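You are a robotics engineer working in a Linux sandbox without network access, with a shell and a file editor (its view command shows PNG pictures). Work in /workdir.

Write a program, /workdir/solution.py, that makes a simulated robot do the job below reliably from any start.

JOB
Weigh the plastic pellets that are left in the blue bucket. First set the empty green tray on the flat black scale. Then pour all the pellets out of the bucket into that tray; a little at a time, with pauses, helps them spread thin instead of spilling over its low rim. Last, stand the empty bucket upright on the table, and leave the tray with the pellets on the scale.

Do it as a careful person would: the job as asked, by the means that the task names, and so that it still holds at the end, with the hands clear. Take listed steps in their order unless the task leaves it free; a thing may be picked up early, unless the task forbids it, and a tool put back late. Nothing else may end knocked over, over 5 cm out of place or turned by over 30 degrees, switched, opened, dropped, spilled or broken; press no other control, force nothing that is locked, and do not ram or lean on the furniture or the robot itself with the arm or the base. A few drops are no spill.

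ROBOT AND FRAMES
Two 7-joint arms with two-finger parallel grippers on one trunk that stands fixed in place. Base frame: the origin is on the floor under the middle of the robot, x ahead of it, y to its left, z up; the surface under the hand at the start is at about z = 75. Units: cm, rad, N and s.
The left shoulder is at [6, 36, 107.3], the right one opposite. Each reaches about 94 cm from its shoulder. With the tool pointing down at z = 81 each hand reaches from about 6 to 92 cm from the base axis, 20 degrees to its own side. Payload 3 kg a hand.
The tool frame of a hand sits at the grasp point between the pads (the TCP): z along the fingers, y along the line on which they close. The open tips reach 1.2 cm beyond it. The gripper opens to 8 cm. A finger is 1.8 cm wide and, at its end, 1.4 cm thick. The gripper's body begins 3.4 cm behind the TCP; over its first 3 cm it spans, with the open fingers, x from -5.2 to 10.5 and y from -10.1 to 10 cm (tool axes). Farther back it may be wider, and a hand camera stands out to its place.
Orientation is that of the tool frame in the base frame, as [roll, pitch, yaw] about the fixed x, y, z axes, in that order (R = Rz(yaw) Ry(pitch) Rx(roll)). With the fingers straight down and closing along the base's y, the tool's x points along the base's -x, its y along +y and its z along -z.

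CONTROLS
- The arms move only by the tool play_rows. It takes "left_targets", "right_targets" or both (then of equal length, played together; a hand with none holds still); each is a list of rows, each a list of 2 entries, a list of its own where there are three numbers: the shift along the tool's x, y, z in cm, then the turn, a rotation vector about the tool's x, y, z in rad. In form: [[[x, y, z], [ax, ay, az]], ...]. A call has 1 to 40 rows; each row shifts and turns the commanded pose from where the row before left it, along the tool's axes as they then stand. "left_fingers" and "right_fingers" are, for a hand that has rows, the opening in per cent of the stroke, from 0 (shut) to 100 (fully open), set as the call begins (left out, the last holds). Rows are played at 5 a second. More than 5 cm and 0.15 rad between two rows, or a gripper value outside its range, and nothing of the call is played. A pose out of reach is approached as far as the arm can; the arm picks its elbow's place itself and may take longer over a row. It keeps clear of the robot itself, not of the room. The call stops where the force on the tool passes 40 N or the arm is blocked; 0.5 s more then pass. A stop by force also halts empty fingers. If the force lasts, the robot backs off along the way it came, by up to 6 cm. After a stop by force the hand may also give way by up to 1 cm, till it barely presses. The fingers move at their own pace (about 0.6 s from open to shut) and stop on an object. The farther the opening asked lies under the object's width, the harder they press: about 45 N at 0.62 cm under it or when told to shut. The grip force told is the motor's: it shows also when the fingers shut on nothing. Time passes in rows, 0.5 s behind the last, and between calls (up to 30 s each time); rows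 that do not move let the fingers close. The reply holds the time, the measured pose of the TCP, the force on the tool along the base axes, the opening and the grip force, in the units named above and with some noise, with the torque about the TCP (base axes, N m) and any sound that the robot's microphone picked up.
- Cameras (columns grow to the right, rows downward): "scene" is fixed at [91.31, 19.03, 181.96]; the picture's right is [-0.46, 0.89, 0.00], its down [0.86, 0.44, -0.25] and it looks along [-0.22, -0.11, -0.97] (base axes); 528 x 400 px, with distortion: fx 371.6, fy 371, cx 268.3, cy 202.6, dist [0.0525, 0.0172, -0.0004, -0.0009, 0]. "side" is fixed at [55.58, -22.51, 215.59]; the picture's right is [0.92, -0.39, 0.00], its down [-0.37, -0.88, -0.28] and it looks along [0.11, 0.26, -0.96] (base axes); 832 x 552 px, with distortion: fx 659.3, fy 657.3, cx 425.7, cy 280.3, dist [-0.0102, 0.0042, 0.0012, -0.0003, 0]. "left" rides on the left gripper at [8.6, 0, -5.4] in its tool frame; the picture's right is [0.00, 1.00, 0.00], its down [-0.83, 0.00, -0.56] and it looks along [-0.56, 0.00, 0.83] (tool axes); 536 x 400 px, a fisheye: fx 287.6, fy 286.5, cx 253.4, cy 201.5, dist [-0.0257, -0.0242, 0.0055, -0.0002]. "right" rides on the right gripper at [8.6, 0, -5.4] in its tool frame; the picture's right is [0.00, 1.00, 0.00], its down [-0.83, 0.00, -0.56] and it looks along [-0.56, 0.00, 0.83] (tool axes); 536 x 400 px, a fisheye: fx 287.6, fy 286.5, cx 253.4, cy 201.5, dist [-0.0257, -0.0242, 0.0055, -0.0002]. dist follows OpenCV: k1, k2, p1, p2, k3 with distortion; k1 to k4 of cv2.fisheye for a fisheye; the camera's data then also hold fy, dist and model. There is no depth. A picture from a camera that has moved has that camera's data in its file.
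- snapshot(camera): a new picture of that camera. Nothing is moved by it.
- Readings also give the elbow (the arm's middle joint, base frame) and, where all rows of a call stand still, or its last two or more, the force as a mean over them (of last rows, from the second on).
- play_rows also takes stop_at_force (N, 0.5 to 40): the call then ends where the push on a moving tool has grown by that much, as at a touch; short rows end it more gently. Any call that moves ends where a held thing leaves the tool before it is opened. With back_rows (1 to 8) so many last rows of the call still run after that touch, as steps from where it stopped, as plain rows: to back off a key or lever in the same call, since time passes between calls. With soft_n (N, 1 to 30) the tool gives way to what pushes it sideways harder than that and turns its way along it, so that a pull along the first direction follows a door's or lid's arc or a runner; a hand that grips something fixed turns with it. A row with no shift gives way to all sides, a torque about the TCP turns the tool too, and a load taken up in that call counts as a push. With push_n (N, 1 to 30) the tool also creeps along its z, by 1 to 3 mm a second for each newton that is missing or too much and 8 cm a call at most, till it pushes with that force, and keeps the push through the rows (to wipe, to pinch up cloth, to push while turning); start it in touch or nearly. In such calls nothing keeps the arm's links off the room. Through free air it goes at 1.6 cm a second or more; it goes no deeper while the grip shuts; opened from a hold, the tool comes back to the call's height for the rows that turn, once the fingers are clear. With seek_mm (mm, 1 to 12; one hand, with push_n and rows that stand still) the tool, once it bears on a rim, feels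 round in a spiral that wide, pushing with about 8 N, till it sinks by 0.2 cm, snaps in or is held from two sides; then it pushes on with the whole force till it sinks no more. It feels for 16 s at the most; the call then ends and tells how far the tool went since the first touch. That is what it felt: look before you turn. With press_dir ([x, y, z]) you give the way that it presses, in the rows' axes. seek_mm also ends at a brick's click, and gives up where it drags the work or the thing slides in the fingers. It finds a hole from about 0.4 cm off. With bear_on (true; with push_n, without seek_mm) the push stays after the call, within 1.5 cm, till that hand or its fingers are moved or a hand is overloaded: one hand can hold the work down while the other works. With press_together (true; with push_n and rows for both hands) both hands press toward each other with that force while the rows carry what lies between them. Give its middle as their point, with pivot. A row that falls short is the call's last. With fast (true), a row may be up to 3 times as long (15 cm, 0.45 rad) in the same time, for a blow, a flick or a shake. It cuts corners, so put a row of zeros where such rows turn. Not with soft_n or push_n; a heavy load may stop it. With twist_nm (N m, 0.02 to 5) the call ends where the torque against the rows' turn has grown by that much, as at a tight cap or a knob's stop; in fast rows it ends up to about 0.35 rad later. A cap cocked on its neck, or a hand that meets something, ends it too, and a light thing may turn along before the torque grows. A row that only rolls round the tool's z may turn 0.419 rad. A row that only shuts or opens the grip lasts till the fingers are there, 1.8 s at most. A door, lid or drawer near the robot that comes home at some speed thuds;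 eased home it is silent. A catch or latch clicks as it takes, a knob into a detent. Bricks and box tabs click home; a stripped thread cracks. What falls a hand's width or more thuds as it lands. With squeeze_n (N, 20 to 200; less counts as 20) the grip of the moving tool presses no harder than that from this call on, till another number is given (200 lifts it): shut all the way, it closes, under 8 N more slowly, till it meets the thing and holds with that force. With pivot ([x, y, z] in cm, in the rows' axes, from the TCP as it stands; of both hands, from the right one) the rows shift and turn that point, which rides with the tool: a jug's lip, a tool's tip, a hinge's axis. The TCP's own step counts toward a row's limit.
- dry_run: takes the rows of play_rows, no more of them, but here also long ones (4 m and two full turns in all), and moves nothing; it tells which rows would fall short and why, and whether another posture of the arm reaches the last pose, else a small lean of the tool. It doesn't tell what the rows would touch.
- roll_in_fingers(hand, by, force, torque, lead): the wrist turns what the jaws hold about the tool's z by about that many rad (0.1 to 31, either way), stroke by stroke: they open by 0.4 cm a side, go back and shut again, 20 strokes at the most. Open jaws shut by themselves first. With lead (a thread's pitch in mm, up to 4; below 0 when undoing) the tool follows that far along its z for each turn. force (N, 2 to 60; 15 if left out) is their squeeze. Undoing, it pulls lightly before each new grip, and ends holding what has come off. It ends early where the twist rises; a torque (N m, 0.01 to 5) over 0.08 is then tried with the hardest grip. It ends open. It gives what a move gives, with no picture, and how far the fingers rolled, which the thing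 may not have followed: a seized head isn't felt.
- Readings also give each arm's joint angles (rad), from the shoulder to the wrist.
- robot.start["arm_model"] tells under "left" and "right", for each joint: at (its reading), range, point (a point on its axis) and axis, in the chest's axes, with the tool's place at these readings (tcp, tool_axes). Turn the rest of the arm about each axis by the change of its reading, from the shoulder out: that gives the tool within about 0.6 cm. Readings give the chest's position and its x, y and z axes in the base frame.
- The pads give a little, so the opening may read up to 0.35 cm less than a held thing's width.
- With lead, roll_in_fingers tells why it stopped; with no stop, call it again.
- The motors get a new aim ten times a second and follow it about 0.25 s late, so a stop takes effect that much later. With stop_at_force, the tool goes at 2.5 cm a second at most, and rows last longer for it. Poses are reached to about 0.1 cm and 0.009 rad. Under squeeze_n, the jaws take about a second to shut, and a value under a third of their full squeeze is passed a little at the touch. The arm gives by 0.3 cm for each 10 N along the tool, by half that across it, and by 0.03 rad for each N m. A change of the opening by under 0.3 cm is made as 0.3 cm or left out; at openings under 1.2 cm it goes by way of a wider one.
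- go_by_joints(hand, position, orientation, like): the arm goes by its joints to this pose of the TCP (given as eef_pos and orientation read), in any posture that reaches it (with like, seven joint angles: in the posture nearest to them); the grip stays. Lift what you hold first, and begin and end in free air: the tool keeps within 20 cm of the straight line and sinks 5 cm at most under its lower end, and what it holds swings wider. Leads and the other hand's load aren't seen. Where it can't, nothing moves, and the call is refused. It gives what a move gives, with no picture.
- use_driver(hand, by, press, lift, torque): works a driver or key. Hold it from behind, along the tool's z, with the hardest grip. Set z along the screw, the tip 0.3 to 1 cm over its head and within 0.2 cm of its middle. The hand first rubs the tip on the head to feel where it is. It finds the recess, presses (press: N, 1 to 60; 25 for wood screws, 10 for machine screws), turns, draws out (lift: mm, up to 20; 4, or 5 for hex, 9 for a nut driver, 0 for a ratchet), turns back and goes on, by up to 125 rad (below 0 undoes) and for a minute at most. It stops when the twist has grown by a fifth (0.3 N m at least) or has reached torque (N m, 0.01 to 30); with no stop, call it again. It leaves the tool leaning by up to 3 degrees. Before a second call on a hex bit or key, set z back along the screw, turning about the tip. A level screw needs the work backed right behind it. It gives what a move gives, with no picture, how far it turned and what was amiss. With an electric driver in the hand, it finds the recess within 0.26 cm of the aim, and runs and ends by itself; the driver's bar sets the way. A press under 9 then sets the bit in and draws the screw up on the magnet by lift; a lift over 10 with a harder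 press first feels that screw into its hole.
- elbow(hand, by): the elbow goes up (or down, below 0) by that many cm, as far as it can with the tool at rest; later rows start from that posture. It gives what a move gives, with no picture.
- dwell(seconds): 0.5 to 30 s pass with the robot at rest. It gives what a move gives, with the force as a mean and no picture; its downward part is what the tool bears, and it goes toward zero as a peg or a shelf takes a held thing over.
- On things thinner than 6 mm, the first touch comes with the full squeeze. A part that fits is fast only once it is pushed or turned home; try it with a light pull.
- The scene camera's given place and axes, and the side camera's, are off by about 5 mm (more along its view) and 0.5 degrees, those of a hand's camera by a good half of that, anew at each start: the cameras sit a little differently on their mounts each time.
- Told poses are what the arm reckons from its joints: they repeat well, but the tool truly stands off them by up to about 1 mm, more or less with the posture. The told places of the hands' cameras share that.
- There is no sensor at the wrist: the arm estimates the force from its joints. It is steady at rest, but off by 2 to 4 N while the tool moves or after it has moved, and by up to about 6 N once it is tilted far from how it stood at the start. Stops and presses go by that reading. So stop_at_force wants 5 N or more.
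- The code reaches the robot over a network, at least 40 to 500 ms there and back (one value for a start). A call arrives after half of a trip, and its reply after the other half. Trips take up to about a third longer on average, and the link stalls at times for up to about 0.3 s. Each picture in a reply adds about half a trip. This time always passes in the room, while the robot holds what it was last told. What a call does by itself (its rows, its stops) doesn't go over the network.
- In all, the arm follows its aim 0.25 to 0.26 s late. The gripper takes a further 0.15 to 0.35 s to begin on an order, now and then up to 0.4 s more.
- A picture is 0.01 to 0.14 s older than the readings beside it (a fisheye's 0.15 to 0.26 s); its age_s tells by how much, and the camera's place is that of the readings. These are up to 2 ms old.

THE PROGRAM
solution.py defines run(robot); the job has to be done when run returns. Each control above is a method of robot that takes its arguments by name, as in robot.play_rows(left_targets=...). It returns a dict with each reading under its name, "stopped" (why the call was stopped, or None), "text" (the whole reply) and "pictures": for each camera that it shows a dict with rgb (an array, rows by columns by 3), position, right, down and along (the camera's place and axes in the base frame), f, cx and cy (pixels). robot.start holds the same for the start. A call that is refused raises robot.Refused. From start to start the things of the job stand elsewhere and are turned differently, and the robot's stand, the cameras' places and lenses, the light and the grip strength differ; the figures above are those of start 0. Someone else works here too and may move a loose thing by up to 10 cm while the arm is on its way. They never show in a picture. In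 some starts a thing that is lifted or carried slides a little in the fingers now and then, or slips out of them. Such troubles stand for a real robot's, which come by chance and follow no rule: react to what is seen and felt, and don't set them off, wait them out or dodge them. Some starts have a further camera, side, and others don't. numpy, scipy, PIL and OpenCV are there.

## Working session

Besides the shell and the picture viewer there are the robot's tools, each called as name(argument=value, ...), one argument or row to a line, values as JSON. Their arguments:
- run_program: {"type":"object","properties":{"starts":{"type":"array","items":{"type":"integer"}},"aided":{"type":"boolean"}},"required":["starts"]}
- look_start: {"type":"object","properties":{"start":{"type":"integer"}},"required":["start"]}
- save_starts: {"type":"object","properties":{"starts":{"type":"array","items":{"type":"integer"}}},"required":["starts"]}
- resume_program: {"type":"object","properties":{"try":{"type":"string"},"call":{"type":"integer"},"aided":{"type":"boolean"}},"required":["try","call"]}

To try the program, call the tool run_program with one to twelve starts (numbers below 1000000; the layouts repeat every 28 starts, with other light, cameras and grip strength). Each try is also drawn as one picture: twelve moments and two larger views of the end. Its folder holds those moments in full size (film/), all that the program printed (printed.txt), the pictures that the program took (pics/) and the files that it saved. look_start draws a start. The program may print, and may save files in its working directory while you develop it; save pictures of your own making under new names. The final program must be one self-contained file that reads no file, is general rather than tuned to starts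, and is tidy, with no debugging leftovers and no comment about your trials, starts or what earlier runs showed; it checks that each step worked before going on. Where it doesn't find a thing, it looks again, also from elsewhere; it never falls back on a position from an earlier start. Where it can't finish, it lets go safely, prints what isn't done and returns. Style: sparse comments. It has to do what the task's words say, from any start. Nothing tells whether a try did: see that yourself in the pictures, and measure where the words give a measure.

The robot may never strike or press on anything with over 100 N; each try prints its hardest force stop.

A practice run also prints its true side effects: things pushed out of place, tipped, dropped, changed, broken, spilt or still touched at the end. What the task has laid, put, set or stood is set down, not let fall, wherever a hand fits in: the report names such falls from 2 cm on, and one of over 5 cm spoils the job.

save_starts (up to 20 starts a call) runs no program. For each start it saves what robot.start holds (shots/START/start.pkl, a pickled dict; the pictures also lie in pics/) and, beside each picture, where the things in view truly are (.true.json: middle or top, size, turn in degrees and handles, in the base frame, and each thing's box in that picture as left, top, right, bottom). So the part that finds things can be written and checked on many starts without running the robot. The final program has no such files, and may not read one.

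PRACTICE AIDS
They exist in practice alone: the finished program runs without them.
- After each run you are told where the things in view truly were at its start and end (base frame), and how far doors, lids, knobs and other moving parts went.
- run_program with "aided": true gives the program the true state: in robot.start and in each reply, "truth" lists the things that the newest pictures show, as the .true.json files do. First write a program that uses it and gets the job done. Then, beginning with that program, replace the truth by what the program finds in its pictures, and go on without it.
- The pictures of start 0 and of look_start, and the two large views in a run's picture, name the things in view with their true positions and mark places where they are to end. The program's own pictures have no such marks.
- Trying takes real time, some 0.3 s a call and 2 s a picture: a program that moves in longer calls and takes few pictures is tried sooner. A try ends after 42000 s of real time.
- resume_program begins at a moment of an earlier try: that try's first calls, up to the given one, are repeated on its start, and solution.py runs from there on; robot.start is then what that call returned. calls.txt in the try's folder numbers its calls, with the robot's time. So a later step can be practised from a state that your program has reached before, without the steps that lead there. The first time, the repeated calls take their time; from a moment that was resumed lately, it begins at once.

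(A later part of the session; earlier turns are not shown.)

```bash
    hook(Job, "grip_on", lambda r, j, hand, sh, g, *a: _cmp(sh, j.rig.pose(hand) @ inv(r)) + f" cov {cov[0]} w {j.rig.width(hand)} grip {np.round(r[:3, 3], 1)} {np.round(rotvec(BAIL_GRIP if sh is BUCKET else g, r) / DEG, 1)}")
    hook(G, "plan_tray", lambda r, *a: f"{np.round(r[1][:3, 3], 1)} {np.round(r[1][:3, 0], 2)} goal yaw {yaw_of(r[2]) / DEG:.0f}")
    hook(G, "plan_pour", lambda r, *a: str(r and (np.round(r[0][1][:2, 3], 1), r[0][2], round(r[0][3] / DEG), r[0][4])))
    hook(G, "plan_turn", lambda r, *a: f"{np.round(r[1][:3, 3], 1)} to {np.round(r[2][:2, 3], 1)} {yaw_of(r[2]) / DEG:.0f}")
    hook(G, "pellets_in_bucket", lambda r, *a: str(r))
    hook(G, "pellets_in_tray", lambda r, *a: f"{r:.2f}")
    _run(P)
E
cat > build.sh <<'E'
#!/bin/bash
cd /workdir; cat src/a_head.py src/b_see.py src/c_arm.py src/d_rig.py src/e_job.py > sol.py
if [ "$1" = final ]; then cp sol.py solution.py; else cat sol.py dev/wrap.py > solution.py; fi
python3 -c "import ast;ast.parse(open('solution.py').read())"
E
chmod +x build.sh; ./build.sh
cat > dev/p1.py <<'E'
import sys,time; sys.path.insert(0,'dev'); sys.path.insert(0,'.')
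from common import *
from sol import *
np.set_printoptions(precision=1,suppress=True,linewidth=200)
class Fake:
    class Refused(Exception): pass
    def __init__(s,d):
        s.start=d; s.r=dict(d); s.arms={h:Arm(d,h) for h in('left','right')}
    def play_rows(s,**k):
        h='left' if 'left_targets' in k else 'right'; q=np.array([s.r[h+'_joint angles']])
        T=shift(*s.r[h+'_eef_pos']); T[:3,:3]=Rotation.from_euler('xyz',s.r[h+'_orientation']).as_matrix()
        assert len(k[h+'_targets'])<=40
        for d,w in k[h+'_targets']:
            assert norm(d)<5 and norm(w)<0.15,(d,w)
            T=T@shift(*d)@turn(*w); q,_=s.arms[h].solve(q,T[None])
        R,p,_=s.arms[h].forward(q); s.r=dict(s.r); s.r[h+'_joint angles']=q[0]; s.r[h+'_eef_pos']=p[0,7]; s.r[h+'_orientation']=Rotation.from_matrix(R[0]).as_euler('xyz'); return s.r
    def go_by_joints(s,**k): raise Trouble('joints')
def test(s,jit=None):
    d,T=start(s); tray,scale,B=truth(T,globals()); t0=time.time()
    if jit: tray,scale,B=jit(tray,scale,B)
    j=Job(Fake(d)); rig=j.rig; rig.look=lambda *a:None; j.poses={TRAY:tray,SCALE:scale,BUCKET:B}; o=[s,scale[:2,3],B[:2,3],round(yaw_of(B)/DEG)]
    try:
        j.view_from_above(BUCKET); j.view_from_above(TRAY)
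        way,grip,goal=plan_tray(rig,tray,scale,B); o+=['|',grip[:3,3],round(np.arccos(-grip[2,2])/DEG),round(yaw_of(goal)/DEG)]
        assert rig.move('right',way+[tray@grip]+[p@grip for p in swing(tray,goal)]+[shift(z=9.5)@goal@grip]),'tray'
        j.poses[TRAY]=goal; j.view_from_above(TRAY)
        for _ in range(3):
            plan=plan_pour(rig,B,goal,scale)
            if plan: break
            way,g,st=plan_turn(rig,B,scale); o+=['TURN',g[:3,3],st[:2,3],round(yaw_of(st)/DEG)]
            assert rig.move('left',way+[p@g for p in [B]+swing(B,st)]+[shift(z=9.5)@st@g]),'turn'; B=j.poses[BUCKET]=st; j.view_from_above(BUCKET)
        (way,stand,lw,yaw,pull),room=plan; o+=['|',stand[:2,3]-B[:2,3],round(yaw/DEG),pull]
        W=watching_poses(goal,yaw,room); rig.travel('right',W,B); o+=['watch',len(W),rig.aim['right'][:3,3]]
        j.view_from_above(TRAY)
    except (Trouble,AssertionError,TypeError) as e: o+=['FAIL',repr(e)]
    print(*o,round(time.time()-t0),flush=True)
if __name__=='__main__':
    for s in range(int(sys.argv[1]),28,2): test(s)
E
export OMP_NUM_THREADS=1; python3 dev/p1.py 0 > /tmp/o1 2>&1 & python3 dev/p1.py 1 >/tmp/o2 2>&1; wait; sort -n /tmp/o1 /tmp/o2
```

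```text
0 [73.1  9.5] [75. 35.] 0 | [ 0.  -6.8  2.2] 0 1 | [0. 0.] 0 0 watch 9 [ 40.   -6.6 100.5] 1
1 [75. -2.] [63.3 29.9] 85 | [ 0.  -6.8  2.2] 0 0 | [0. 0.] 7 0 watch 9 [ 48.5 -29.4 100.5] 1
2 [65.7  3. ] [75. 30.] 0 | [ 0.  -6.8  2.2] 0 -17 | [0. 0.] 0 0 watch 9 [ 37.6  -4.2 100.4] 1
3 [70. -7.] [58.7 20. ] -85 | [ 0.  -6.8  2.2] 0 0 | [0. 0.] 0 0 watch 9 [ 45.3 -37.6 100.5] 1
4 [62.   1.3] [75. 30.] 0 | [ 0.  -6.8  2.2] 0 89 | [0. 0.] 0 0 watch 9 [ 35.7  -4.6 100.4] 1
5 [80.8  2.7] [65. 30.] 0 | [-2.5 -6.8  2.4] 8 -25 | [0. 0.] 22 8 watch 9 [ 59.7 -24.9 100.5] 1
6 [52.4  1.1] [70. 30.] 0 | [ 0.  -6.8  2.2] 0 35 | [0. 0.] 0 0 watch 9 [ 37.7 -33.6 100.5] 1
7 [78.6 13.4] [53.9 44.4] 160 | [-8.8 -2.5  2.2] 0 2 TURN [  0.  -14.1  23.7] [57.9 44.4] 0 | [0. 0.] 7 0 watch 9 [ 52.1 -14.  100.5] 4
8 [59.3  7.6] [70. 35.] 0 | [ 0.  -6.8  2.2] 0 4 | [0. 0.] 0 0 watch 9 [ 35.7  -6.8 100.4] 1
9 [77.9  1.3] [59.1 28.1] 4 | [ 0.  -6.8  2.2] 0 -13 | [0. 0.] 15 8 watch 9 [ 53.6 -22.7 100.5] 1
10 [55.5  1.9] [70. 35.] 0 | [ 0.  -6.8  2.2] 0 106 | [0. 0.] 0 0 watch 9 [ 38.8 -32.1 100.5] 1
11 [59.9  5.5] [62.4 46.4] -6 | [ 0.  -6.8  2.2] 0 70 | [0. 0.] 0 0 watch 9 [ 34.2  -0.5 100.4] 1
12 [77.8  1.7] [65. 30.] 0 | [ 0.  -6.8  2.2] 0 -13 | [0. 0.] 15 8 watch 9 [ 53.5 -22.3 100.5] 1
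13 [70. -2.] [57.6 25.4] 174 | [ 0.  -6.8  2.2] 0 0 | [0. 0.] 0 8 watch 9 [ 44.9 -33.   95.8] 2
14 [82.   6.6] [70. 35.] 0 | [-8.8  2.5  2.8] 20 95 | [0. 0.] 15 8 watch 9 [ 60.9 -22.  100.5] 1
15 [50.3 -0.9] [70. 30.] 0 | [ 0.  -6.8  2.2] 0 92 | [0. 0.] 0 0 watch 7 [ 31.  -40.1 100.6] 1
16 [66.1 -2.9] [70. 25.] 0 | [0.  6.8 2.2] 0 93 | [0. 0.] 0 0 watch 9 [ 39.7  -8.8 100.4] 1
17 [68.2  8.2] [56.6 37.1] -170 | [0.  6.8 2.2] 0 90 | [4. 0.] 0 0 watch 9 [ 36.9  -6.1 100.5] 2
18 [55.   2.9] [65. 30.] 0 | [ 0.  -6.8  2.2] 0 -13 | [0. 0.] 0 0 watch 9 [ 36.8 -33.   95.8] FAIL Trouble('joints') 1
19 [68.9  7.6] [65. 35.] 0 | [0.  6.8 2.2] 0 96 | [0. 0.] 0 0 watch 9 [ 37.4  -6.7 100.5] 1
20 [82.5  7.2] [75. 35.] 0 | [-2.5 -6.8  2.4] 8 -26 | [0. 0.] 15 8 watch 9 [ 60.  -22.4 100.5] 1
21 [53.8  0.3] [57.3 30.2] -172 | [ 0.  -6.8  2.2] 0 1 | [0. 0.] 0 0 watch 9 [ 32.8 -40.7 100.6] 2
22 [72.8 10.3] [39.1 24.6] -84 | [ 0.  -6.8  2.2] 0 -2 TURN [11.3  6.5 23.7] [48.1 29.6] 0 | [0. 0.] 0 0 watch 9 [ 48.1 -20.2 100.5] 2
23 [45.9 -2.8] [50.3 28. ] 7 | [ 0.  -6.8  2.2] 0 3 | [0. 0.] -7 0 FAIL Trouble('joints') 2
24 [86.6  0.8] [70. 30.] 0 | [-8.8  2.5  2.8] 20 88 | [0. 0.] 38 16 watch 9 [ 65.6 -26.8 100.5] 1
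25 [70. -7.] [53.2 36.7] -9 | [ 0.  -6.8  2.2] 0 0 | [0. 0.] 0 0 watch 9 [ 41.9 -14.7 100.4] 2
26 [72.1  1.5] [59.6 32.3] 92 | [ 0.  -6.8  2.2] 0 -12 | [0. 0.] 0 0 watch 9 [ 38.   -5.8 100.5] 1
27 [53.8  1. ] [65. 30.] 0 | [ 0.  -6.8  2.2] 0 9 | [0. 0.] 0 0 watch 9 [ 39.4 -34.5 100.5] 1
```

```bash
cd /workdir && ls -la . src dev runs && wc -l src/* && cat build.sh && cat src/a_head.py
```

```text
.:
total 152
drwxr-xr-x  9 agent agent  4096 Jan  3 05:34 .
drwxr-xr-x 22 root  root   4096 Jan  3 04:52 ..
-rwxr-xr-x  1 agent agent   261 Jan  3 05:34 build.sh
-rw-r--r--  1 agent agent   612 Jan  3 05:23 crop.py
drwxr-xr-x  2 agent agent  4096 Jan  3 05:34 dev
-rw-r--r--  1 agent agent   795 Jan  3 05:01 mont.py
drwxr-xr-x  2 agent agent  4096 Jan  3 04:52 pics
drwxr-xr-x  8 agent agent  4096 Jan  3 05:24 runs
drwxr-xr-x 42 agent agent  4096 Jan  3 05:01 shots
-rw-r--r--  1 agent agent 47168 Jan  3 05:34 sol.py
-rw-r--r--  1 agent agent 50685 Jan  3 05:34 solution.py
drwxr-xr-x  2 agent agent  4096 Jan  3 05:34 src
drwxr-xr-x  3 agent agent  4096 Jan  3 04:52 start0
-rw-r--r--  1 agent agent   498 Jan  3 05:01 summ.py
drwxr-xr-x  2 agent agent  4096 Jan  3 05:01 v

dev:
total 68
drwxr-xr-x 2 agent agent 4096 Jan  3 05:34 .
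drwxr-xr-x 9 agent agent 4096 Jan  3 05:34 ..
-rw-r--r-- 1 agent agent 2878 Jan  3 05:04 base.py
-rw-r--r-- 1 agent agent 1568 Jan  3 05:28 c1.py
-rw-r--r-- 1 agent agent  744 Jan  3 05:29 c2.py
-rw-r--r-- 1 agent agent 2269 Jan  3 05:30 c3.py
-rw-r--r-- 1 agent agent  691 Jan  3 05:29 c4.py
-rw-r--r-- 1 agent agent 1005 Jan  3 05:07 cam.py
-rw-r--r-- 1 agent agent  486 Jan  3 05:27 common.py
-rw-r--r-- 1 agent agent  771 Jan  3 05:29 draw.py
-rw-r--r-- 1 agent agent  989 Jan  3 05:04 e1.py
-rw-r--r-- 1 agent agent 2329 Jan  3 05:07 e2.py
-rw-r--r-- 1 agent agent  760 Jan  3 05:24 e3.py
-rw-r--r-- 1 agent agent 2275 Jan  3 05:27 k1.py
-rw-r--r-- 1 agent agent 1319 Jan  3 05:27 k2.py
-rw-r--r-- 1 agent agent 2378 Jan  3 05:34 p1.py
-rw-r--r-- 1 agent agent 3517 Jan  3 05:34 wrap.py

runs:
total 32
drwxr-xr-x 8 agent agent 4096 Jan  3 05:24 .
drwxr-xr-x 9 agent agent 4096 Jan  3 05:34 ..
drwxr-xr-x 4 agent agent 4096 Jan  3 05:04 003_start0
drwxr-xr-x 4 agent agent 4096 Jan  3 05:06 004_start5
drwxr-xr-x 4 agent agent 4096 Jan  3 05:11 005_start0
drwxr-xr-x 4 agent agent 4096 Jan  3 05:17 006_start0
drwxr-xr-x 4 agent agent 4096 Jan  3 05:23 007_start0
drwxr-xr-x 4 agent agent 4096 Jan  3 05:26 008_start0

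src:
total 64
drwxr-xr-x 2 agent agent  4096 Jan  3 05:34 .
drwxr-xr-x 9 agent agent  4096 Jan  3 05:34 ..
-rw-r--r-- 1 agent agent  2190 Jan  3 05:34 a_head.py
-rw-r--r-- 1 agent agent 13822 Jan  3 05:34 b_see.py
-rw-r--r-- 1 agent agent  3908 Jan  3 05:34 c_arm.py
-rw-r--r-- 1 agent agent  5874 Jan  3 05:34 d_rig.py
-rw-r--r-- 1 agent agent 21374 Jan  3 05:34 e_job.py
   87 src/a_head.py
  275 src/b_see.py
   71 src/c_arm.py
  113 src/d_rig.py
  398 src/e_job.py
  944 total
#!/bin/bash
cd /workdir; cat src/a_head.py src/b_see.py src/c_arm.py src/d_rig.py src/e_job.py > sol.py
if [ "$1" = final ]; then cp sol.py solution.py; else cat sol.py dev/wrap.py > solution.py; fi
python3 -c "import ast;ast.parse(open('solution.py').read())"
"""Set the green tray on the scale, pour the bucket's pellets into it, stand the bucket back.

Lengths are in cm, angles in rad, poses are 4 x 4 matrices in the robot's base frame.
"""
import itertools

import cv2
import numpy as np
from numpy.linalg import inv, norm
from scipy.optimize import least_squares
from scipy.spatial import ConvexHull
from scipy.spatial.transform import Rotation

DEG = np.pi / 180
TABLE = 75.0
SCALE_HEIGHT, TRAY_HEIGHT, BUCKET_HEIGHT = 1.8, 4.0, 26.3
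FOOT_RADIUS, RIM_RADIUS, SPOUT_RADIUS = 10.2, 14.0, 15.0
BAIL_RADIUS, BAIL_HEIGHT = 14.6, 23.7


class Trouble(Exception):
    """A step did not work out."""


# ---------------------------------------------------------------- geometry

def shift(x=0.0, y=0.0, z=0.0):
    pose = np.eye(4)
    pose[:3, 3] = x, y, z
    return pose


def turn(x=0.0, y=0.0, z=0.0):
    pose = np.eye(4)
    pose[:3, :3] = Rotation.from_rotvec([x, y, z]).as_matrix()
    return pose


def apply(pose, points):
    return np.asarray(points, float) @ pose[:3, :3].T + pose[:3, 3]


def yaw_of(pose):
    return np.arctan2(pose[1, 0], pose[0, 0])


def wrap(angle):
    return (angle + np.pi) % (2 * np.pi) - np.pi


def rotvec(a, b):
    return Rotation.from_matrix(a[:3, :3].T @ b[:3, :3]).as_rotvec()


def apart(a, b):
    return norm(a[:3, 3] - b[:3, 3]), norm(rotvec(a, b))


def near(a, b, distance, angle):
    gap, twist = apart(a, b)
    return gap < distance and twist < angle


def at_height(pose, z):
    return shift(z=z - pose[2, 3]) @ pose


def between(a, b, share):
    return shift(*(b[:3, 3] - a[:3, 3]) * share) @ a @ turn(*rotvec(a, b) * share)


def swing(a, b, long_way=False, count=10):
    """Poses from a to b, turning about the vertical the short or the long way round."""
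    _, _, z, w = Rotation.from_matrix(b[:3, :3] @ a[:3, :3].T).as_quat()
    angle = wrap(2 * np.arctan2(z, w))
    if long_way:
        angle -= np.copysign(2 * np.pi, angle)

    def spun(pose, by):
        return shift(*pose[:3, 3]) @ turn(z=by) @ shift(*-pose[:3, 3]) @ pose

    b = spun(b, -angle)
    return [spun(between(a, b, share), angle * share) for share in np.linspace(0, 1, count + 1)[1:]]


DOWN = turn(y=np.pi)
```

```bash
cd /workdir && cat src/b_see.py
```

```text
# ---------------------------------------------------------------- seeing

class View:
    """A picture with its camera model and colour masks."""

    def __init__(self, picture):
        self.eye = np.array(picture["position"], float)
        self.axes = np.array([picture["right"], picture["down"], picture["along"]], float)
        self.lens = np.array([[picture["f"], 0, picture["cx"]],
                              [0, picture.get("fy", picture["f"]), picture["cy"]], [0, 0, 1]], float)
        self.fisheye = picture.get("model") == "fisheye"
        self.dist = np.array(picture.get("dist", np.zeros(5)), float)
        self.rgb = cv2.GaussianBlur(np.asarray(picture["rgb"], np.float32), (0, 0), 0.7)
        red, green, blue = self.rgb.transpose(2, 0, 1) + 6
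        self.wood = (red > 1.28 * blue) & (red > 1.05 * green)
        self.light = np.median(green[self.wood]) if self.wood.sum() > 500 else 140.0
        self.masks = {"green": (green > 1.22 * red) & (green > 1.12 * blue),
                      "blue": (blue > 1.3 * green) & (blue > 1.22 * red)}
        self.masks["black"] = ((red < 1.17 * blue) & (green < 0.8 * self.light)
                               & (blue < 1.42 * green) & ~self.masks["green"])

    def pixels(self, points):
        """Where the points show, and whether they lie within the picture."""
        local = (np.reshape(points, (-1, 3)) - self.eye) @ self.axes.T
        ahead = local[:, 2] > (0.5 if self.fisheye else 0.6) * norm(local, axis=1)
        local[~ahead] = 0, 0, 1
        x, y = (local[:, :2] / local[:, 2:]).T
        r2, k = x * x + y * y + 1e-12, self.dist
        if self.fisheye:
            angle = np.arctan(np.sqrt(r2))
            gain = angle * np.polyval([*k[3::-1], 1], angle ** 2) / np.sqrt(r2)
            x, y = x * gain, y * gain
        else:
            gain = np.polyval([k[4], k[1], k[0], 1], r2) + 2 * (k[2] * y + k[3] * x)
            x, y = x * gain + k[3] * r2, y * gain + k[2] * r2
        spots = np.c_[x, y] * np.diag(self.lens)[:2] + self.lens[:2, 2]
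        size = np.array(self.rgb.shape[1::-1]) - 1
        return np.clip(spots, 0, size), ahead & np.all((spots >= 0) & (spots <= size), 1)

    def sample(self, image, points):
        spots, inside = self.pixels(points)
        columns, rows = np.rint(spots).astype(int).T
        return image[rows, columns], inside

    def rays(self, spots):
        undistort = cv2.fisheye.undistortPoints if self.fisheye else cv2.undistortPoints
        flat = undistort(np.array(spots, float).reshape(-1, 1, 2), self.lens, self.dist).reshape(-1, 2)
        rays = np.c_[flat, np.ones(len(flat))] @ self.axes
        return rays / norm(rays, axis=1, keepdims=True)

    def patch(self, colour, points):
        """The filled areas of a colour that cover a fair share of the points."""
        mask = cv2.morphologyEx(self.masks[colour].astype(np.uint8), cv2.MORPH_OPEN, np.ones((3, 3), np.uint8))
        count, labels = cv2.connectedComponents(mask)
        hit, inside = self.sample(labels, points)
        votes = np.bincount(hit[inside], minlength=count)
        votes[0] = 0
        mask = (votes > 0.03 * inside.sum())[labels].astype(np.uint8)
        outlines, _ = cv2.findContours(mask, cv2.RETR_EXTERNAL, cv2.CHAIN_APPROX_NONE)
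        return cv2.drawContours(mask, outlines, -1, 1, -1)

    def border(self, mask, on_wood, most=220):
        """Rays through the border of a mask, each moved onto the strongest change of colour."""
        outlines, _ = cv2.findContours(mask, cv2.RETR_EXTERNAL, cv2.CHAIN_APPROX_NONE)
        if not outlines:
            return np.zeros((0, 3))
        spots = np.vstack(outlines)[:, 0].astype(float)
        along = np.vstack([np.roll(line, -3, 0) - np.roll(line, 3, 0) for line in outlines])[:, 0]
        keep = np.all((spots > 4) & (spots < np.array(mask.shape[::-1]) - 5), 1) & along.any(1)
        if self.fisheye:
            keep &= norm(spots - self.lens[:2, 2], axis=1) < 0.95 * self.lens[0, 0]
        if on_wood:
            keep &= cv2.dilate(self.wood.astype(np.uint8), np.ones((7, 7), np.uint8))[tuple(spots.astype(int).T[::-1])] > 0
        keep = np.flatnonzero(keep)[::1 + keep.sum() // most]
        if len(keep) < 20:
            return np.zeros((0, 3))
        outward = along[keep, ::-1] * [-1, 1] / norm(along[keep], axis=1, keepdims=True)
        steps = np.arange(-2, 4.1, 0.5)
        probe = (spots[keep, None] + steps[:, None] * outward[:, None]).astype(np.float32)
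        change = norm(np.diff(cv2.remap(self.rgb, probe, None, cv2.INTER_LINEAR), axis=1), axis=2) ** 3 + 1e-6
        offset = change @ (steps[:-1] + 0.25) / change.sum(1)
        return self.rays(spots[keep] + offset[:, None] * outward)


class Hull:
    """A convex piece of a thing."""

    def __init__(self, corners):
        hull = ConvexHull(corners)
        self.corners, self.planes = corners, hull.equations
        self.edges = np.array([(face, other, *np.delete(hull.simplices[face], k))
                               for face, others in enumerate(hull.neighbors)
                               for k, other in enumerate(others) if face < other])

    def outside(self, eye, rays):
        """The angle by which each ray passes the piece; below 0 where it hits."""
        front = self.planes @ [*eye, 1] > 0
        ends = self.corners[self.edges[front[self.edges[:, 0]] != front[self.edges[:, 1]], 2:]] - eye
        if not len(ends):
            return -np.ones(len(rays))
        normals = np.cross(ends[:, 0], ends[:, 1])
        normals *= (np.sign(normals @ (eye - self.corners.mean(0))) / (norm(normals, axis=1) + 1e-12))[:, None]
        return (rays @ normals.T).max(1)


class Shape:
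    """A thing as convex pieces, in a frame at the middle of its foot."""

    def __init__(self, name, colour, yaws, *pieces):
        self.name, self.colour, self.yaws = name, colour, yaws
        self.hulls = [Hull(np.vstack(piece)) for piece in pieces]
        self.corners = np.vstack([hull.corners for hull in self.hulls])
        self.height = self.corners[:, 2].max()
        middle = np.array([0, 0, self.height / 2])
        self.core = np.vstack([middle + share * (self.hulls[0].corners - middle) for share in (0.3, 0.55, 0.7, 0.85)])

    def outside(self, pose, eye, rays):
        eye, rays = (eye - pose[:3, 3]) @ pose[:3, :3], rays @ pose[:3, :3]
        return np.min([hull.outside(eye, rays) for hull in self.hulls], 0)


def ring(radius, z, count=48, x=0.0, y=0.0):
    angles = np.arange(count) * 2 * np.pi / count
    return np.c_[x + radius * np.cos(angles), y + radius * np.sin(angles), np.full(count, z)]


def slab(length, width, height, radius, foot=0.0):
    return [ring(radius, z, 12, x * (length / 2 - radius), y * (width / 2 - radius))
            for x, y, z in itertools.product((-1, 1), (-1, 1), (foot, height))]


# The scale's display lies toward its +x, the bucket's spout toward its +y and its bail opposite.
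SCALE = Shape("scale", "black", np.arange(4) * np.pi / 4, slab(21.9, 16.9, SCALE_HEIGHT - 0.15, 1.9, 0.4))
TRAY = Shape("tray", "green", np.arange(4) * np.pi / 4, slab(17.7, 13.75, TRAY_HEIGHT, 1.9))
BUCKET = Shape("bucket", "blue", np.arange(18) * np.pi / 9,
               [ring(FOOT_RADIUS, 0), ring(13.1, 24.5)],
               [ring(radius, z, y=y) for z in (25.0, BUCKET_HEIGHT - 0.1)
                for radius, y in ((RIM_RADIUS, 0), (2.5, SPOUT_RADIUS - 2.5))])


def search(shape, views):
    """The place on the table that the views agree on best for a thing, or None."""
    xs, ys = np.arange(15, 118.0), np.arange(-75, 76.0)
    grid = np.stack(np.meshgrid(xs, ys, [0.0], indexing="ij"), -1).reshape(-1, 3)
    radius = np.hypot(*np.mgrid[-20:21, -20:21])

    def mean(image, z, inner, outer):
        values, inside = view.sample(image, grid + [0, 0, TABLE + z])
        kernel = ((radius >= inner) & (radius <= outer)).astype(np.float32)
        return cv2.filter2D((values * inside).astype(np.float32).reshape(len(xs), -1), -1, kernel / kernel.sum())

    score = 0
    for view in views:
        mask = view.masks[shape.colour]
        for z in (0, shape.height):
            level = shape.corners[np.abs(shape.corners[:, 2] - z) < 0.5, :2]
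            inner, outer = np.abs(level).max(0).min(), norm(level, axis=1).max()
            score = score + (mean(mask - 1.0 * view.wood, z, 0, inner) - mean(mask, z, outer + 1, outer + 5)) / 2
    score = score[10:-15, 10:-10]
    row, column = np.unravel_index(score.argmax(), score.shape)
    return shift(xs[row + 10], ys[column + 10], TABLE) if score.max() > 0.25 else None


def fit(shape, pose, borders, slack, pivot=(0, 0, 0), widths=(6, 1.2)):
    """Moves a pose within about its slack (three shifts, three turns) till its outline meets the borders.

    Each view may turn a little, as its camera's mount is not known exactly.
    """
    free, slack = np.flatnonzero(slack), np.array(slack)

    def placed(values):
        change = np.zeros(6)
        change[free] = values[:len(free)] * slack[free]
        return pose @ shift(*(change[:3] + pivot)) @ turn(*change[3:]) @ shift(*-np.array(pivot))

    def misses(values):
        guess = placed(values)
        for (view, rays), error in zip(borders, values[len(free):].reshape(-1, 3)):
            error = error * (1 if view.fisheye else 2)
            eye = view.eye + 0.3 * error[2] * view.axes[2]
            yield shape.outside(guess, eye, rays + 0.005 * error[:2] @ view.axes[:2]) * view.lens[0, 0]

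    def residuals(values, width):
        return np.concatenate([values] + [0.7 * np.sign(miss) * np.sqrt(np.log1p((miss / width) ** 2))
                                          for miss in misses(values)])

    values = np.zeros(len(free) + 3 * len(borders))
    for width in widths:
        result = least_squares(residuals, values, args=(width,), max_nfev=20, ftol=1e-3, x_scale="jac")
        values = result.x
    return placed(values), result.cost, [np.abs(miss) < 2.5 for miss in misses(values)]


def borders_of(shape, pose, views):
    core = apply(pose, shape.core)
    borders = [(view, view.border(view.patch(shape.colour, core), shape is SCALE)) for view in views]
    return [(view, rays) for view, rays in borders if len(rays)]


def coverage(shape, pose, borders, met):
    """The best share of the way round a thing on which one view's border meets its outline."""
    best = 0.0
    for (view, rays), good in zip(borders, met):
        bare, inside = view.sample(view.wood, apply(pose, shape.core))
        if bare[inside].mean() < 0.1:
            across = np.linalg.svd([apply(pose, [0, 0, shape.height / 2]) - view.eye])[2][1:]
            angles = np.arctan2(*(across @ rays[good].T))
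            best = max(best, np.mean(np.histogram(angles, 24, (-np.pi, np.pi))[0] > 1))
    return best


def locate(shape, views, guess, any_yaw=True):
    """The pose of a standing thing near a guess, and how well its outline was seen (0 to 1)."""
    borders = borders_of(shape, guess, views)
    if not borders:
        return guess, 0.0
    slack = (10, 10, 0, 0, 0, 1)
    if any_yaw:
        guess = fit(shape, guess, borders, slack, widths=(8,))[0]
        guess = min((fit(shape, guess @ turn(z=yaw), borders, slack, widths=(3,)) for yaw in shape.yaws),
                    key=lambda result: result[1])[0]
    pose, _, met = fit(shape, guess, borders, slack, widths=(1.2,) if any_yaw else (6, 1.2))
    return pose, coverage(shape, pose, borders, met)


def display_ahead(pose, views):
    """The scale's pose, turned so that the end with the bright display is its +x."""
    spots = np.array([(x, y, SCALE_HEIGHT) for x in (7.8, 8.6, 9.4) for y in np.linspace(-2.6, 2.6, 9)])

    def shine(guess):
        total = 0.0
        for view in views:
            colour, inside = view.sample(view.rgb, apply(guess, spots))
            around = [np.median(view.sample(view.rgb, apply(guess, spots * [1, 0.3, 1] + [0, y, 0]))[0]) for y in (-6, 6)]
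            total += np.mean(inside & (colour[:, 1] > colour[:, 0]) & (colour[:, 0] > 1.4 * max(around)))
        return total

    return max((pose, pose @ turn(z=np.pi)), key=shine)


def bail_in_place(pose, view):
    """Whether the bail's white grip lies opposite the spout."""
    spots = [(x, -BAIL_RADIUS - 0.4, BAIL_HEIGHT + 0.5) for x in np.linspace(-3, 3, 13)]
    colour, inside = view.sample(view.rgb, apply(pose, spots))
    return np.mean(inside & (colour.min(1) > 0.7 * colour.max(1)) & (colour[:, 1] > 0.55 * view.light)) > 0.6


def pellets_in_bucket(pose, view):
    """About how many pellets show on the bucket's floor and on the ledge in its spout."""
    red = view.rgb[..., 0]
    ledge = np.vstack([ring(13.6, 25.6)[9:16], ring(12.2, 23.0)[9:16]])
    count = 0.0
    for area in (ring(FOOT_RADIUS, 0.5), ledge):
        area = apply(pose, area)
        zone = cv2.convexHull(np.rint(view.pixels(area)[0]).astype(np.int32))
        zone = cv2.fillConvexPoly(np.zeros(red.shape, np.uint8), zone, 1) > 0
        plain = red[zone & view.masks["blue"]]
        pale = zone & (red > 0.62 * view.rgb[..., 2]) & (red > (1.4 * np.median(plain) + 8 if len(plain) else 0))
        areas = cv2.connectedComponentsWithStats(pale.astype(np.uint8))[2][1:, cv2.CC_STAT_AREA]
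        one = np.pi * (0.3 * view.lens[0, 0] / norm(area.mean(0) - view.eye)) ** 2
        count += np.maximum(1, np.rint(areas[areas > 0.2 * one] / one)).sum()
    return int(count)


def pellets_in_tray(pose, views):
    """The share of the tray's floor that pellets cover, in the view that is least hidden."""
    floor = apply(pose, [(x, y, 0.5) for x in np.linspace(-6, 6, 25) for y in np.linspace(-5, 5, 21)])
    shares = []
    for view in views:
        green, inside = view.sample(view.masks["green"], floor)
        if inside.all():
            shares.append(1 - green.mean())
    return min(shares, default=0.0)
```

```bash
cd /workdir && cat src/c_arm.py src/d_rig.py
```

```text
# ---------------------------------------------------------------- arm model

class Arm:
    """Kinematics of one arm, for many postures at a time."""

    LINKS = 8  # the balls that cover the arm itself; the others cover the gripper

    def __init__(self, start, hand):
        model = start["arm_model"][hand]
        axes, origin = np.array(start["chest axes"]).T, np.array(start["chest position"])
        self.rest = np.array(model["at"])
        self.low, self.high = np.array(model["range"]).T
        self.points = np.array(model["point"] + [model["tcp"]]) @ axes.T + origin
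        self.axes = np.array(model["axis"]) @ axes.T
        self.tool = axes @ np.array(model["tool_axes"]).T
        self.inward = -1 if hand == "left" else 1

    def forward(self, joints):
        turned = np.tile(np.eye(3), (len(joints), 1, 1))
        points, axes = [np.tile(self.points[0], (len(joints), 1))], []
        for i, axis in enumerate(self.axes):
            axes.append(turned @ axis)
            turned = turned @ Rotation.from_rotvec(np.outer(joints[:, i] - self.rest[i], axis)).as_matrix()
            points.append(points[-1] + turned @ (self.points[i + 1] - self.points[i]))
        return turned @ self.tool, np.stack(points, 1), np.stack(axes, 1)

    def solve(self, joints, goals, rounds=5):
        """Joints near the given ones that reach the goals, and by how far they miss."""
        lever = 30.0
        for _ in range(rounds):
            tool, points, axes = self.forward(joints)
            twist = Rotation.from_matrix(goals[:, :3, :3] @ tool.transpose(0, 2, 1)).as_rotvec()
            error = np.hstack([goals[:, :3, 3] - points[:, 7], lever * twist])
            moves = np.concatenate([np.cross(axes, points[:, 7:] - points[:, :7]), lever * axes], 2)
            for _ in range(2):
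                gram = moves.transpose(0, 2, 1) @ moves + np.eye(6)
                step = (moves @ np.linalg.solve(gram, error[..., None]))[..., 0]
                moves[(joints <= self.low) & (step < 0) | (joints >= self.high) & (step > 0)] = 0
            step /= np.maximum(1, np.abs(step).max(1, keepdims=True) / 0.3)
            joints = np.clip(joints + step, self.low, self.high)
        return joints, norm(error, axis=1)

    def slack(self, joints):
        """How far the joints are from their stops and the elbow from being stretched."""
        stops = np.minimum(joints - self.low, self.high - joints).min(1)
        return np.minimum(stops, joints[:, 3] - 0.55)

    def balls(self, joints):
        """Centres and radii of balls that cover the arm from the elbow to the gripper's body."""
        tool, points, axes = self.forward(joints)
        elbow, wrist, tcp = points[:, 3], points[:, 4], points[:, 7]
        fore = axes[:, 4] * np.sign(np.sum(axes[:, 4] * (elbow - wrist), 1, keepdims=True))
        balls = [(elbow, 8), (wrist + 30 * fore, 6.5), (wrist + 22 * fore, 6), (wrist, 5.5),
                 (wrist + 7 * self.inward * axes[:, 5], 6), (wrist + 7 * self.inward * axes[:, 5] + 12 * fore, 5)]
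        for place, radius in [((0, 0, -24.2), 5.2), ((0, 0, -15), 5), ((0, 7.5, -7), 3), ((0, -7.5, -7), 3),
                              ((8.6, 0, -6), 2.5)]:
            balls.append((tcp + tool @ place, radius))
        return np.stack([centre for centre, _ in balls], 1), np.array([radius for _, radius in balls])

    def follow(self, joints, paths):
        """Joints along each path of tool poses, and its least slack (below 0: out of reach)."""
        paths = np.asarray(paths)
        joints = np.broadcast_to(joints, (len(paths), 7))
        trace, slack = [], np.full(len(paths), np.inf)
        for goals in paths.transpose(1, 0, 2, 3):
            joints, miss = self.solve(joints, goals)
            slack = np.minimum(slack, np.where(miss > 0.3, -0.1 * miss, self.slack(joints)))
            trace.append(joints)
        return np.stack(trace, 1), slack


def bucket_gap(buckets, centres, radii):
    """Gap between balls (..., n, 3) and the bucket with its bail, at poses (..., 4, 4)."""
    local = (centres - buckets[..., None, :3, 3]) @ buckets[..., :3, :3]
    z = local[..., 2]
    radial = norm(local[..., :2], axis=-1) - np.interp(z, [0, 14, 22], [FOOT_RADIUS, 12, BAIL_RADIUS + 1])
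    return (np.hypot(np.maximum(radial, 0), np.maximum(np.abs(z - 13.25) - 13.25, 0)) - radii).min(-1)


def scale_gap(scale, points):
    """Level distance of points from the scale."""
    return norm(np.maximum(np.abs(apply(inv(scale), points)[..., :2]) - SCALE.corners.max(0)[:2], 0), axis=-1)


class Rig:
    """Moves the hands to poses in the base frame and takes pictures."""

    def __init__(self, robot):
        self.robot, self.reading = robot, robot.start
        self.arms = {hand: Arm(robot.start, hand) for hand in ("left", "right")}
        self.aim = {hand: self.pose(hand) for hand in self.arms}
        self.fixed = [name for name in robot.start["pictures"] if name not in self.arms]
        self.views = {name: View(picture) for name, picture in robot.start["pictures"].items()}

    def pose(self, hand):
        pose = shift(*self.reading[hand + "_eef_pos"])
        pose[:3, :3] = Rotation.from_euler("xyz", self.reading[hand + "_orientation"]).as_matrix()
        return pose

    def joints(self, hand):
        return np.array(self.reading[hand + "_joint angles"])

    def width(self, hand):
        return self.reading[hand + "_gripper_width"]

    def wait(self, seconds):
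        self.reading, self.views = self.robot.dwell(seconds=seconds), {}

    def look(self, *cameras):
        if not self.views:
            self.wait(0.5)
        for name in cameras:
            if name not in self.views:
                self.views[name] = View(self.robot.snapshot(camera=name)["pictures"][name])
        return [self.views[name] for name in cameras]

    def play(self, hand, poses, fingers=None, **options):
        """Plays one row for each pose and tells whether the hand got to the last."""
        rows = [[apply(inv(a), b[:3, 3]).tolist(), rotvec(a, b).tolist()] for a, b in zip([self.aim[hand], *poses], poses)]
        if fingers is not None:
            options[hand + "_fingers"] = fingers
        self.reading, self.views = self.robot.play_rows(**{hand + "_targets": rows}, **options), {}
        arrived = not self.reading["stopped"] and near(self.pose(hand), poses[-1], 0.8, 0.07)
        self.aim[hand] = poses[-1] if arrived else self.pose(hand)
        return arrived

    def move(self, hand, way, step=4.0, spin=0.13, **options):
        """Goes through the poses at an even pace (cm and rad a row), easing in and out."""
        way = [self.aim[hand], *way]
        marks = np.cumsum([0] + [max(np.divide(apart(a, b), (step, spin))) + 1e-6 for a, b in zip(way, way[1:])])
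        stops = np.linspace(0, marks[-1], int(marks[-1] // 37) + 2)
        for begin, end in zip(stops, stops[1:]):
            pace = np.convolve(np.ones(int(end - begin) + 1), np.ones(3))
            places = np.interp(begin + (end - begin) * np.cumsum(pace) / pace.sum(), marks, np.arange(len(way)))
            legs = np.minimum(places.astype(int), len(way) - 2)
            if not self.play(hand, [between(way[i], way[i + 1], at - i) for i, at in zip(legs, places)], **options):
                return False
        return True

    def fingers(self, hand, opening):
        self.play(hand, [self.aim[hand]], fingers=opening)
        self.wait(0.5)
        return self.width(hand)

    def rate(self, hand, paths, bucket=None, count=None):
        """A margin for each path, above 0 where it is in reach and clear; and the balls along it.

        Only the first count balls are kept off the bucket, for a hand that holds it.
        """
        trace, margin = self.arms[hand].follow(self.joints(hand), paths)
        centres, radii = self.arms[hand].balls(trace.reshape(-1, 7))
        centres = centres.reshape(*trace.shape[:2], -1, 3)
        links = slice(Arm.LINKS)
        margin = np.minimum(margin, 0.1 * ((centres[..., links, 2] - radii[links]).min((1, 2)) - TABLE - 1))
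        if bucket is not None:
            gaps = bucket_gap(np.asarray(bucket), centres[..., :count, :], radii[:count])
            margin = np.minimum(margin, 0.1 * (gaps.min(1) - 1))
        return margin, centres, radii

    def travel(self, hand, goals, bucket=None, fingers=None):
        """Goes through free air to the first of the goals that is well in reach."""
        here = self.aim[hand]
        paths, costs = [], []
        for (rank, goal), long_way, over in itertools.product(enumerate(goals), (False, True), (False, True)):
            z = max(here[2, 3], goal[2, 3], over * (TABLE + BUCKET_HEIGHT + 7))
            first = at_height(here, z if over else max(here[2, 3], min(z, TABLE + BUCKET_HEIGHT + 7)))
            paths.append([first, *swing(first, at_height(goal, z if over else goal[2, 3]), long_way, 14), goal])
            costs.append(0.01 * rank + 0.05 * long_way + 0.03 * over)
        margin = self.rate(hand, paths, bucket)[0]
        best = np.argmax(np.minimum(margin, 0.15) - costs - (margin < 0))
        if margin[best] > -0.05 and self.move(hand, paths[best], fingers=fingers):
            return
        self.move(hand, [at_height(self.aim[hand], max(self.aim[hand][2, 3], TABLE + BUCKET_HEIGHT + 14))])
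        self.unwind(hand)
        raise Trouble(f"the {hand} hand found no way to its goal")

    def unwind(self, hand):
        """Brings an empty hand back to its first posture, high over the table."""
        arm = self.arms[hand]
        self.reading = self.robot.go_by_joints(hand=hand, position=[55, -28 * arm.inward, 120],
                                               orientation=[np.pi, 0, np.pi], like=arm.rest.tolist())
        self.aim[hand], self.views = self.pose(hand), {}
```

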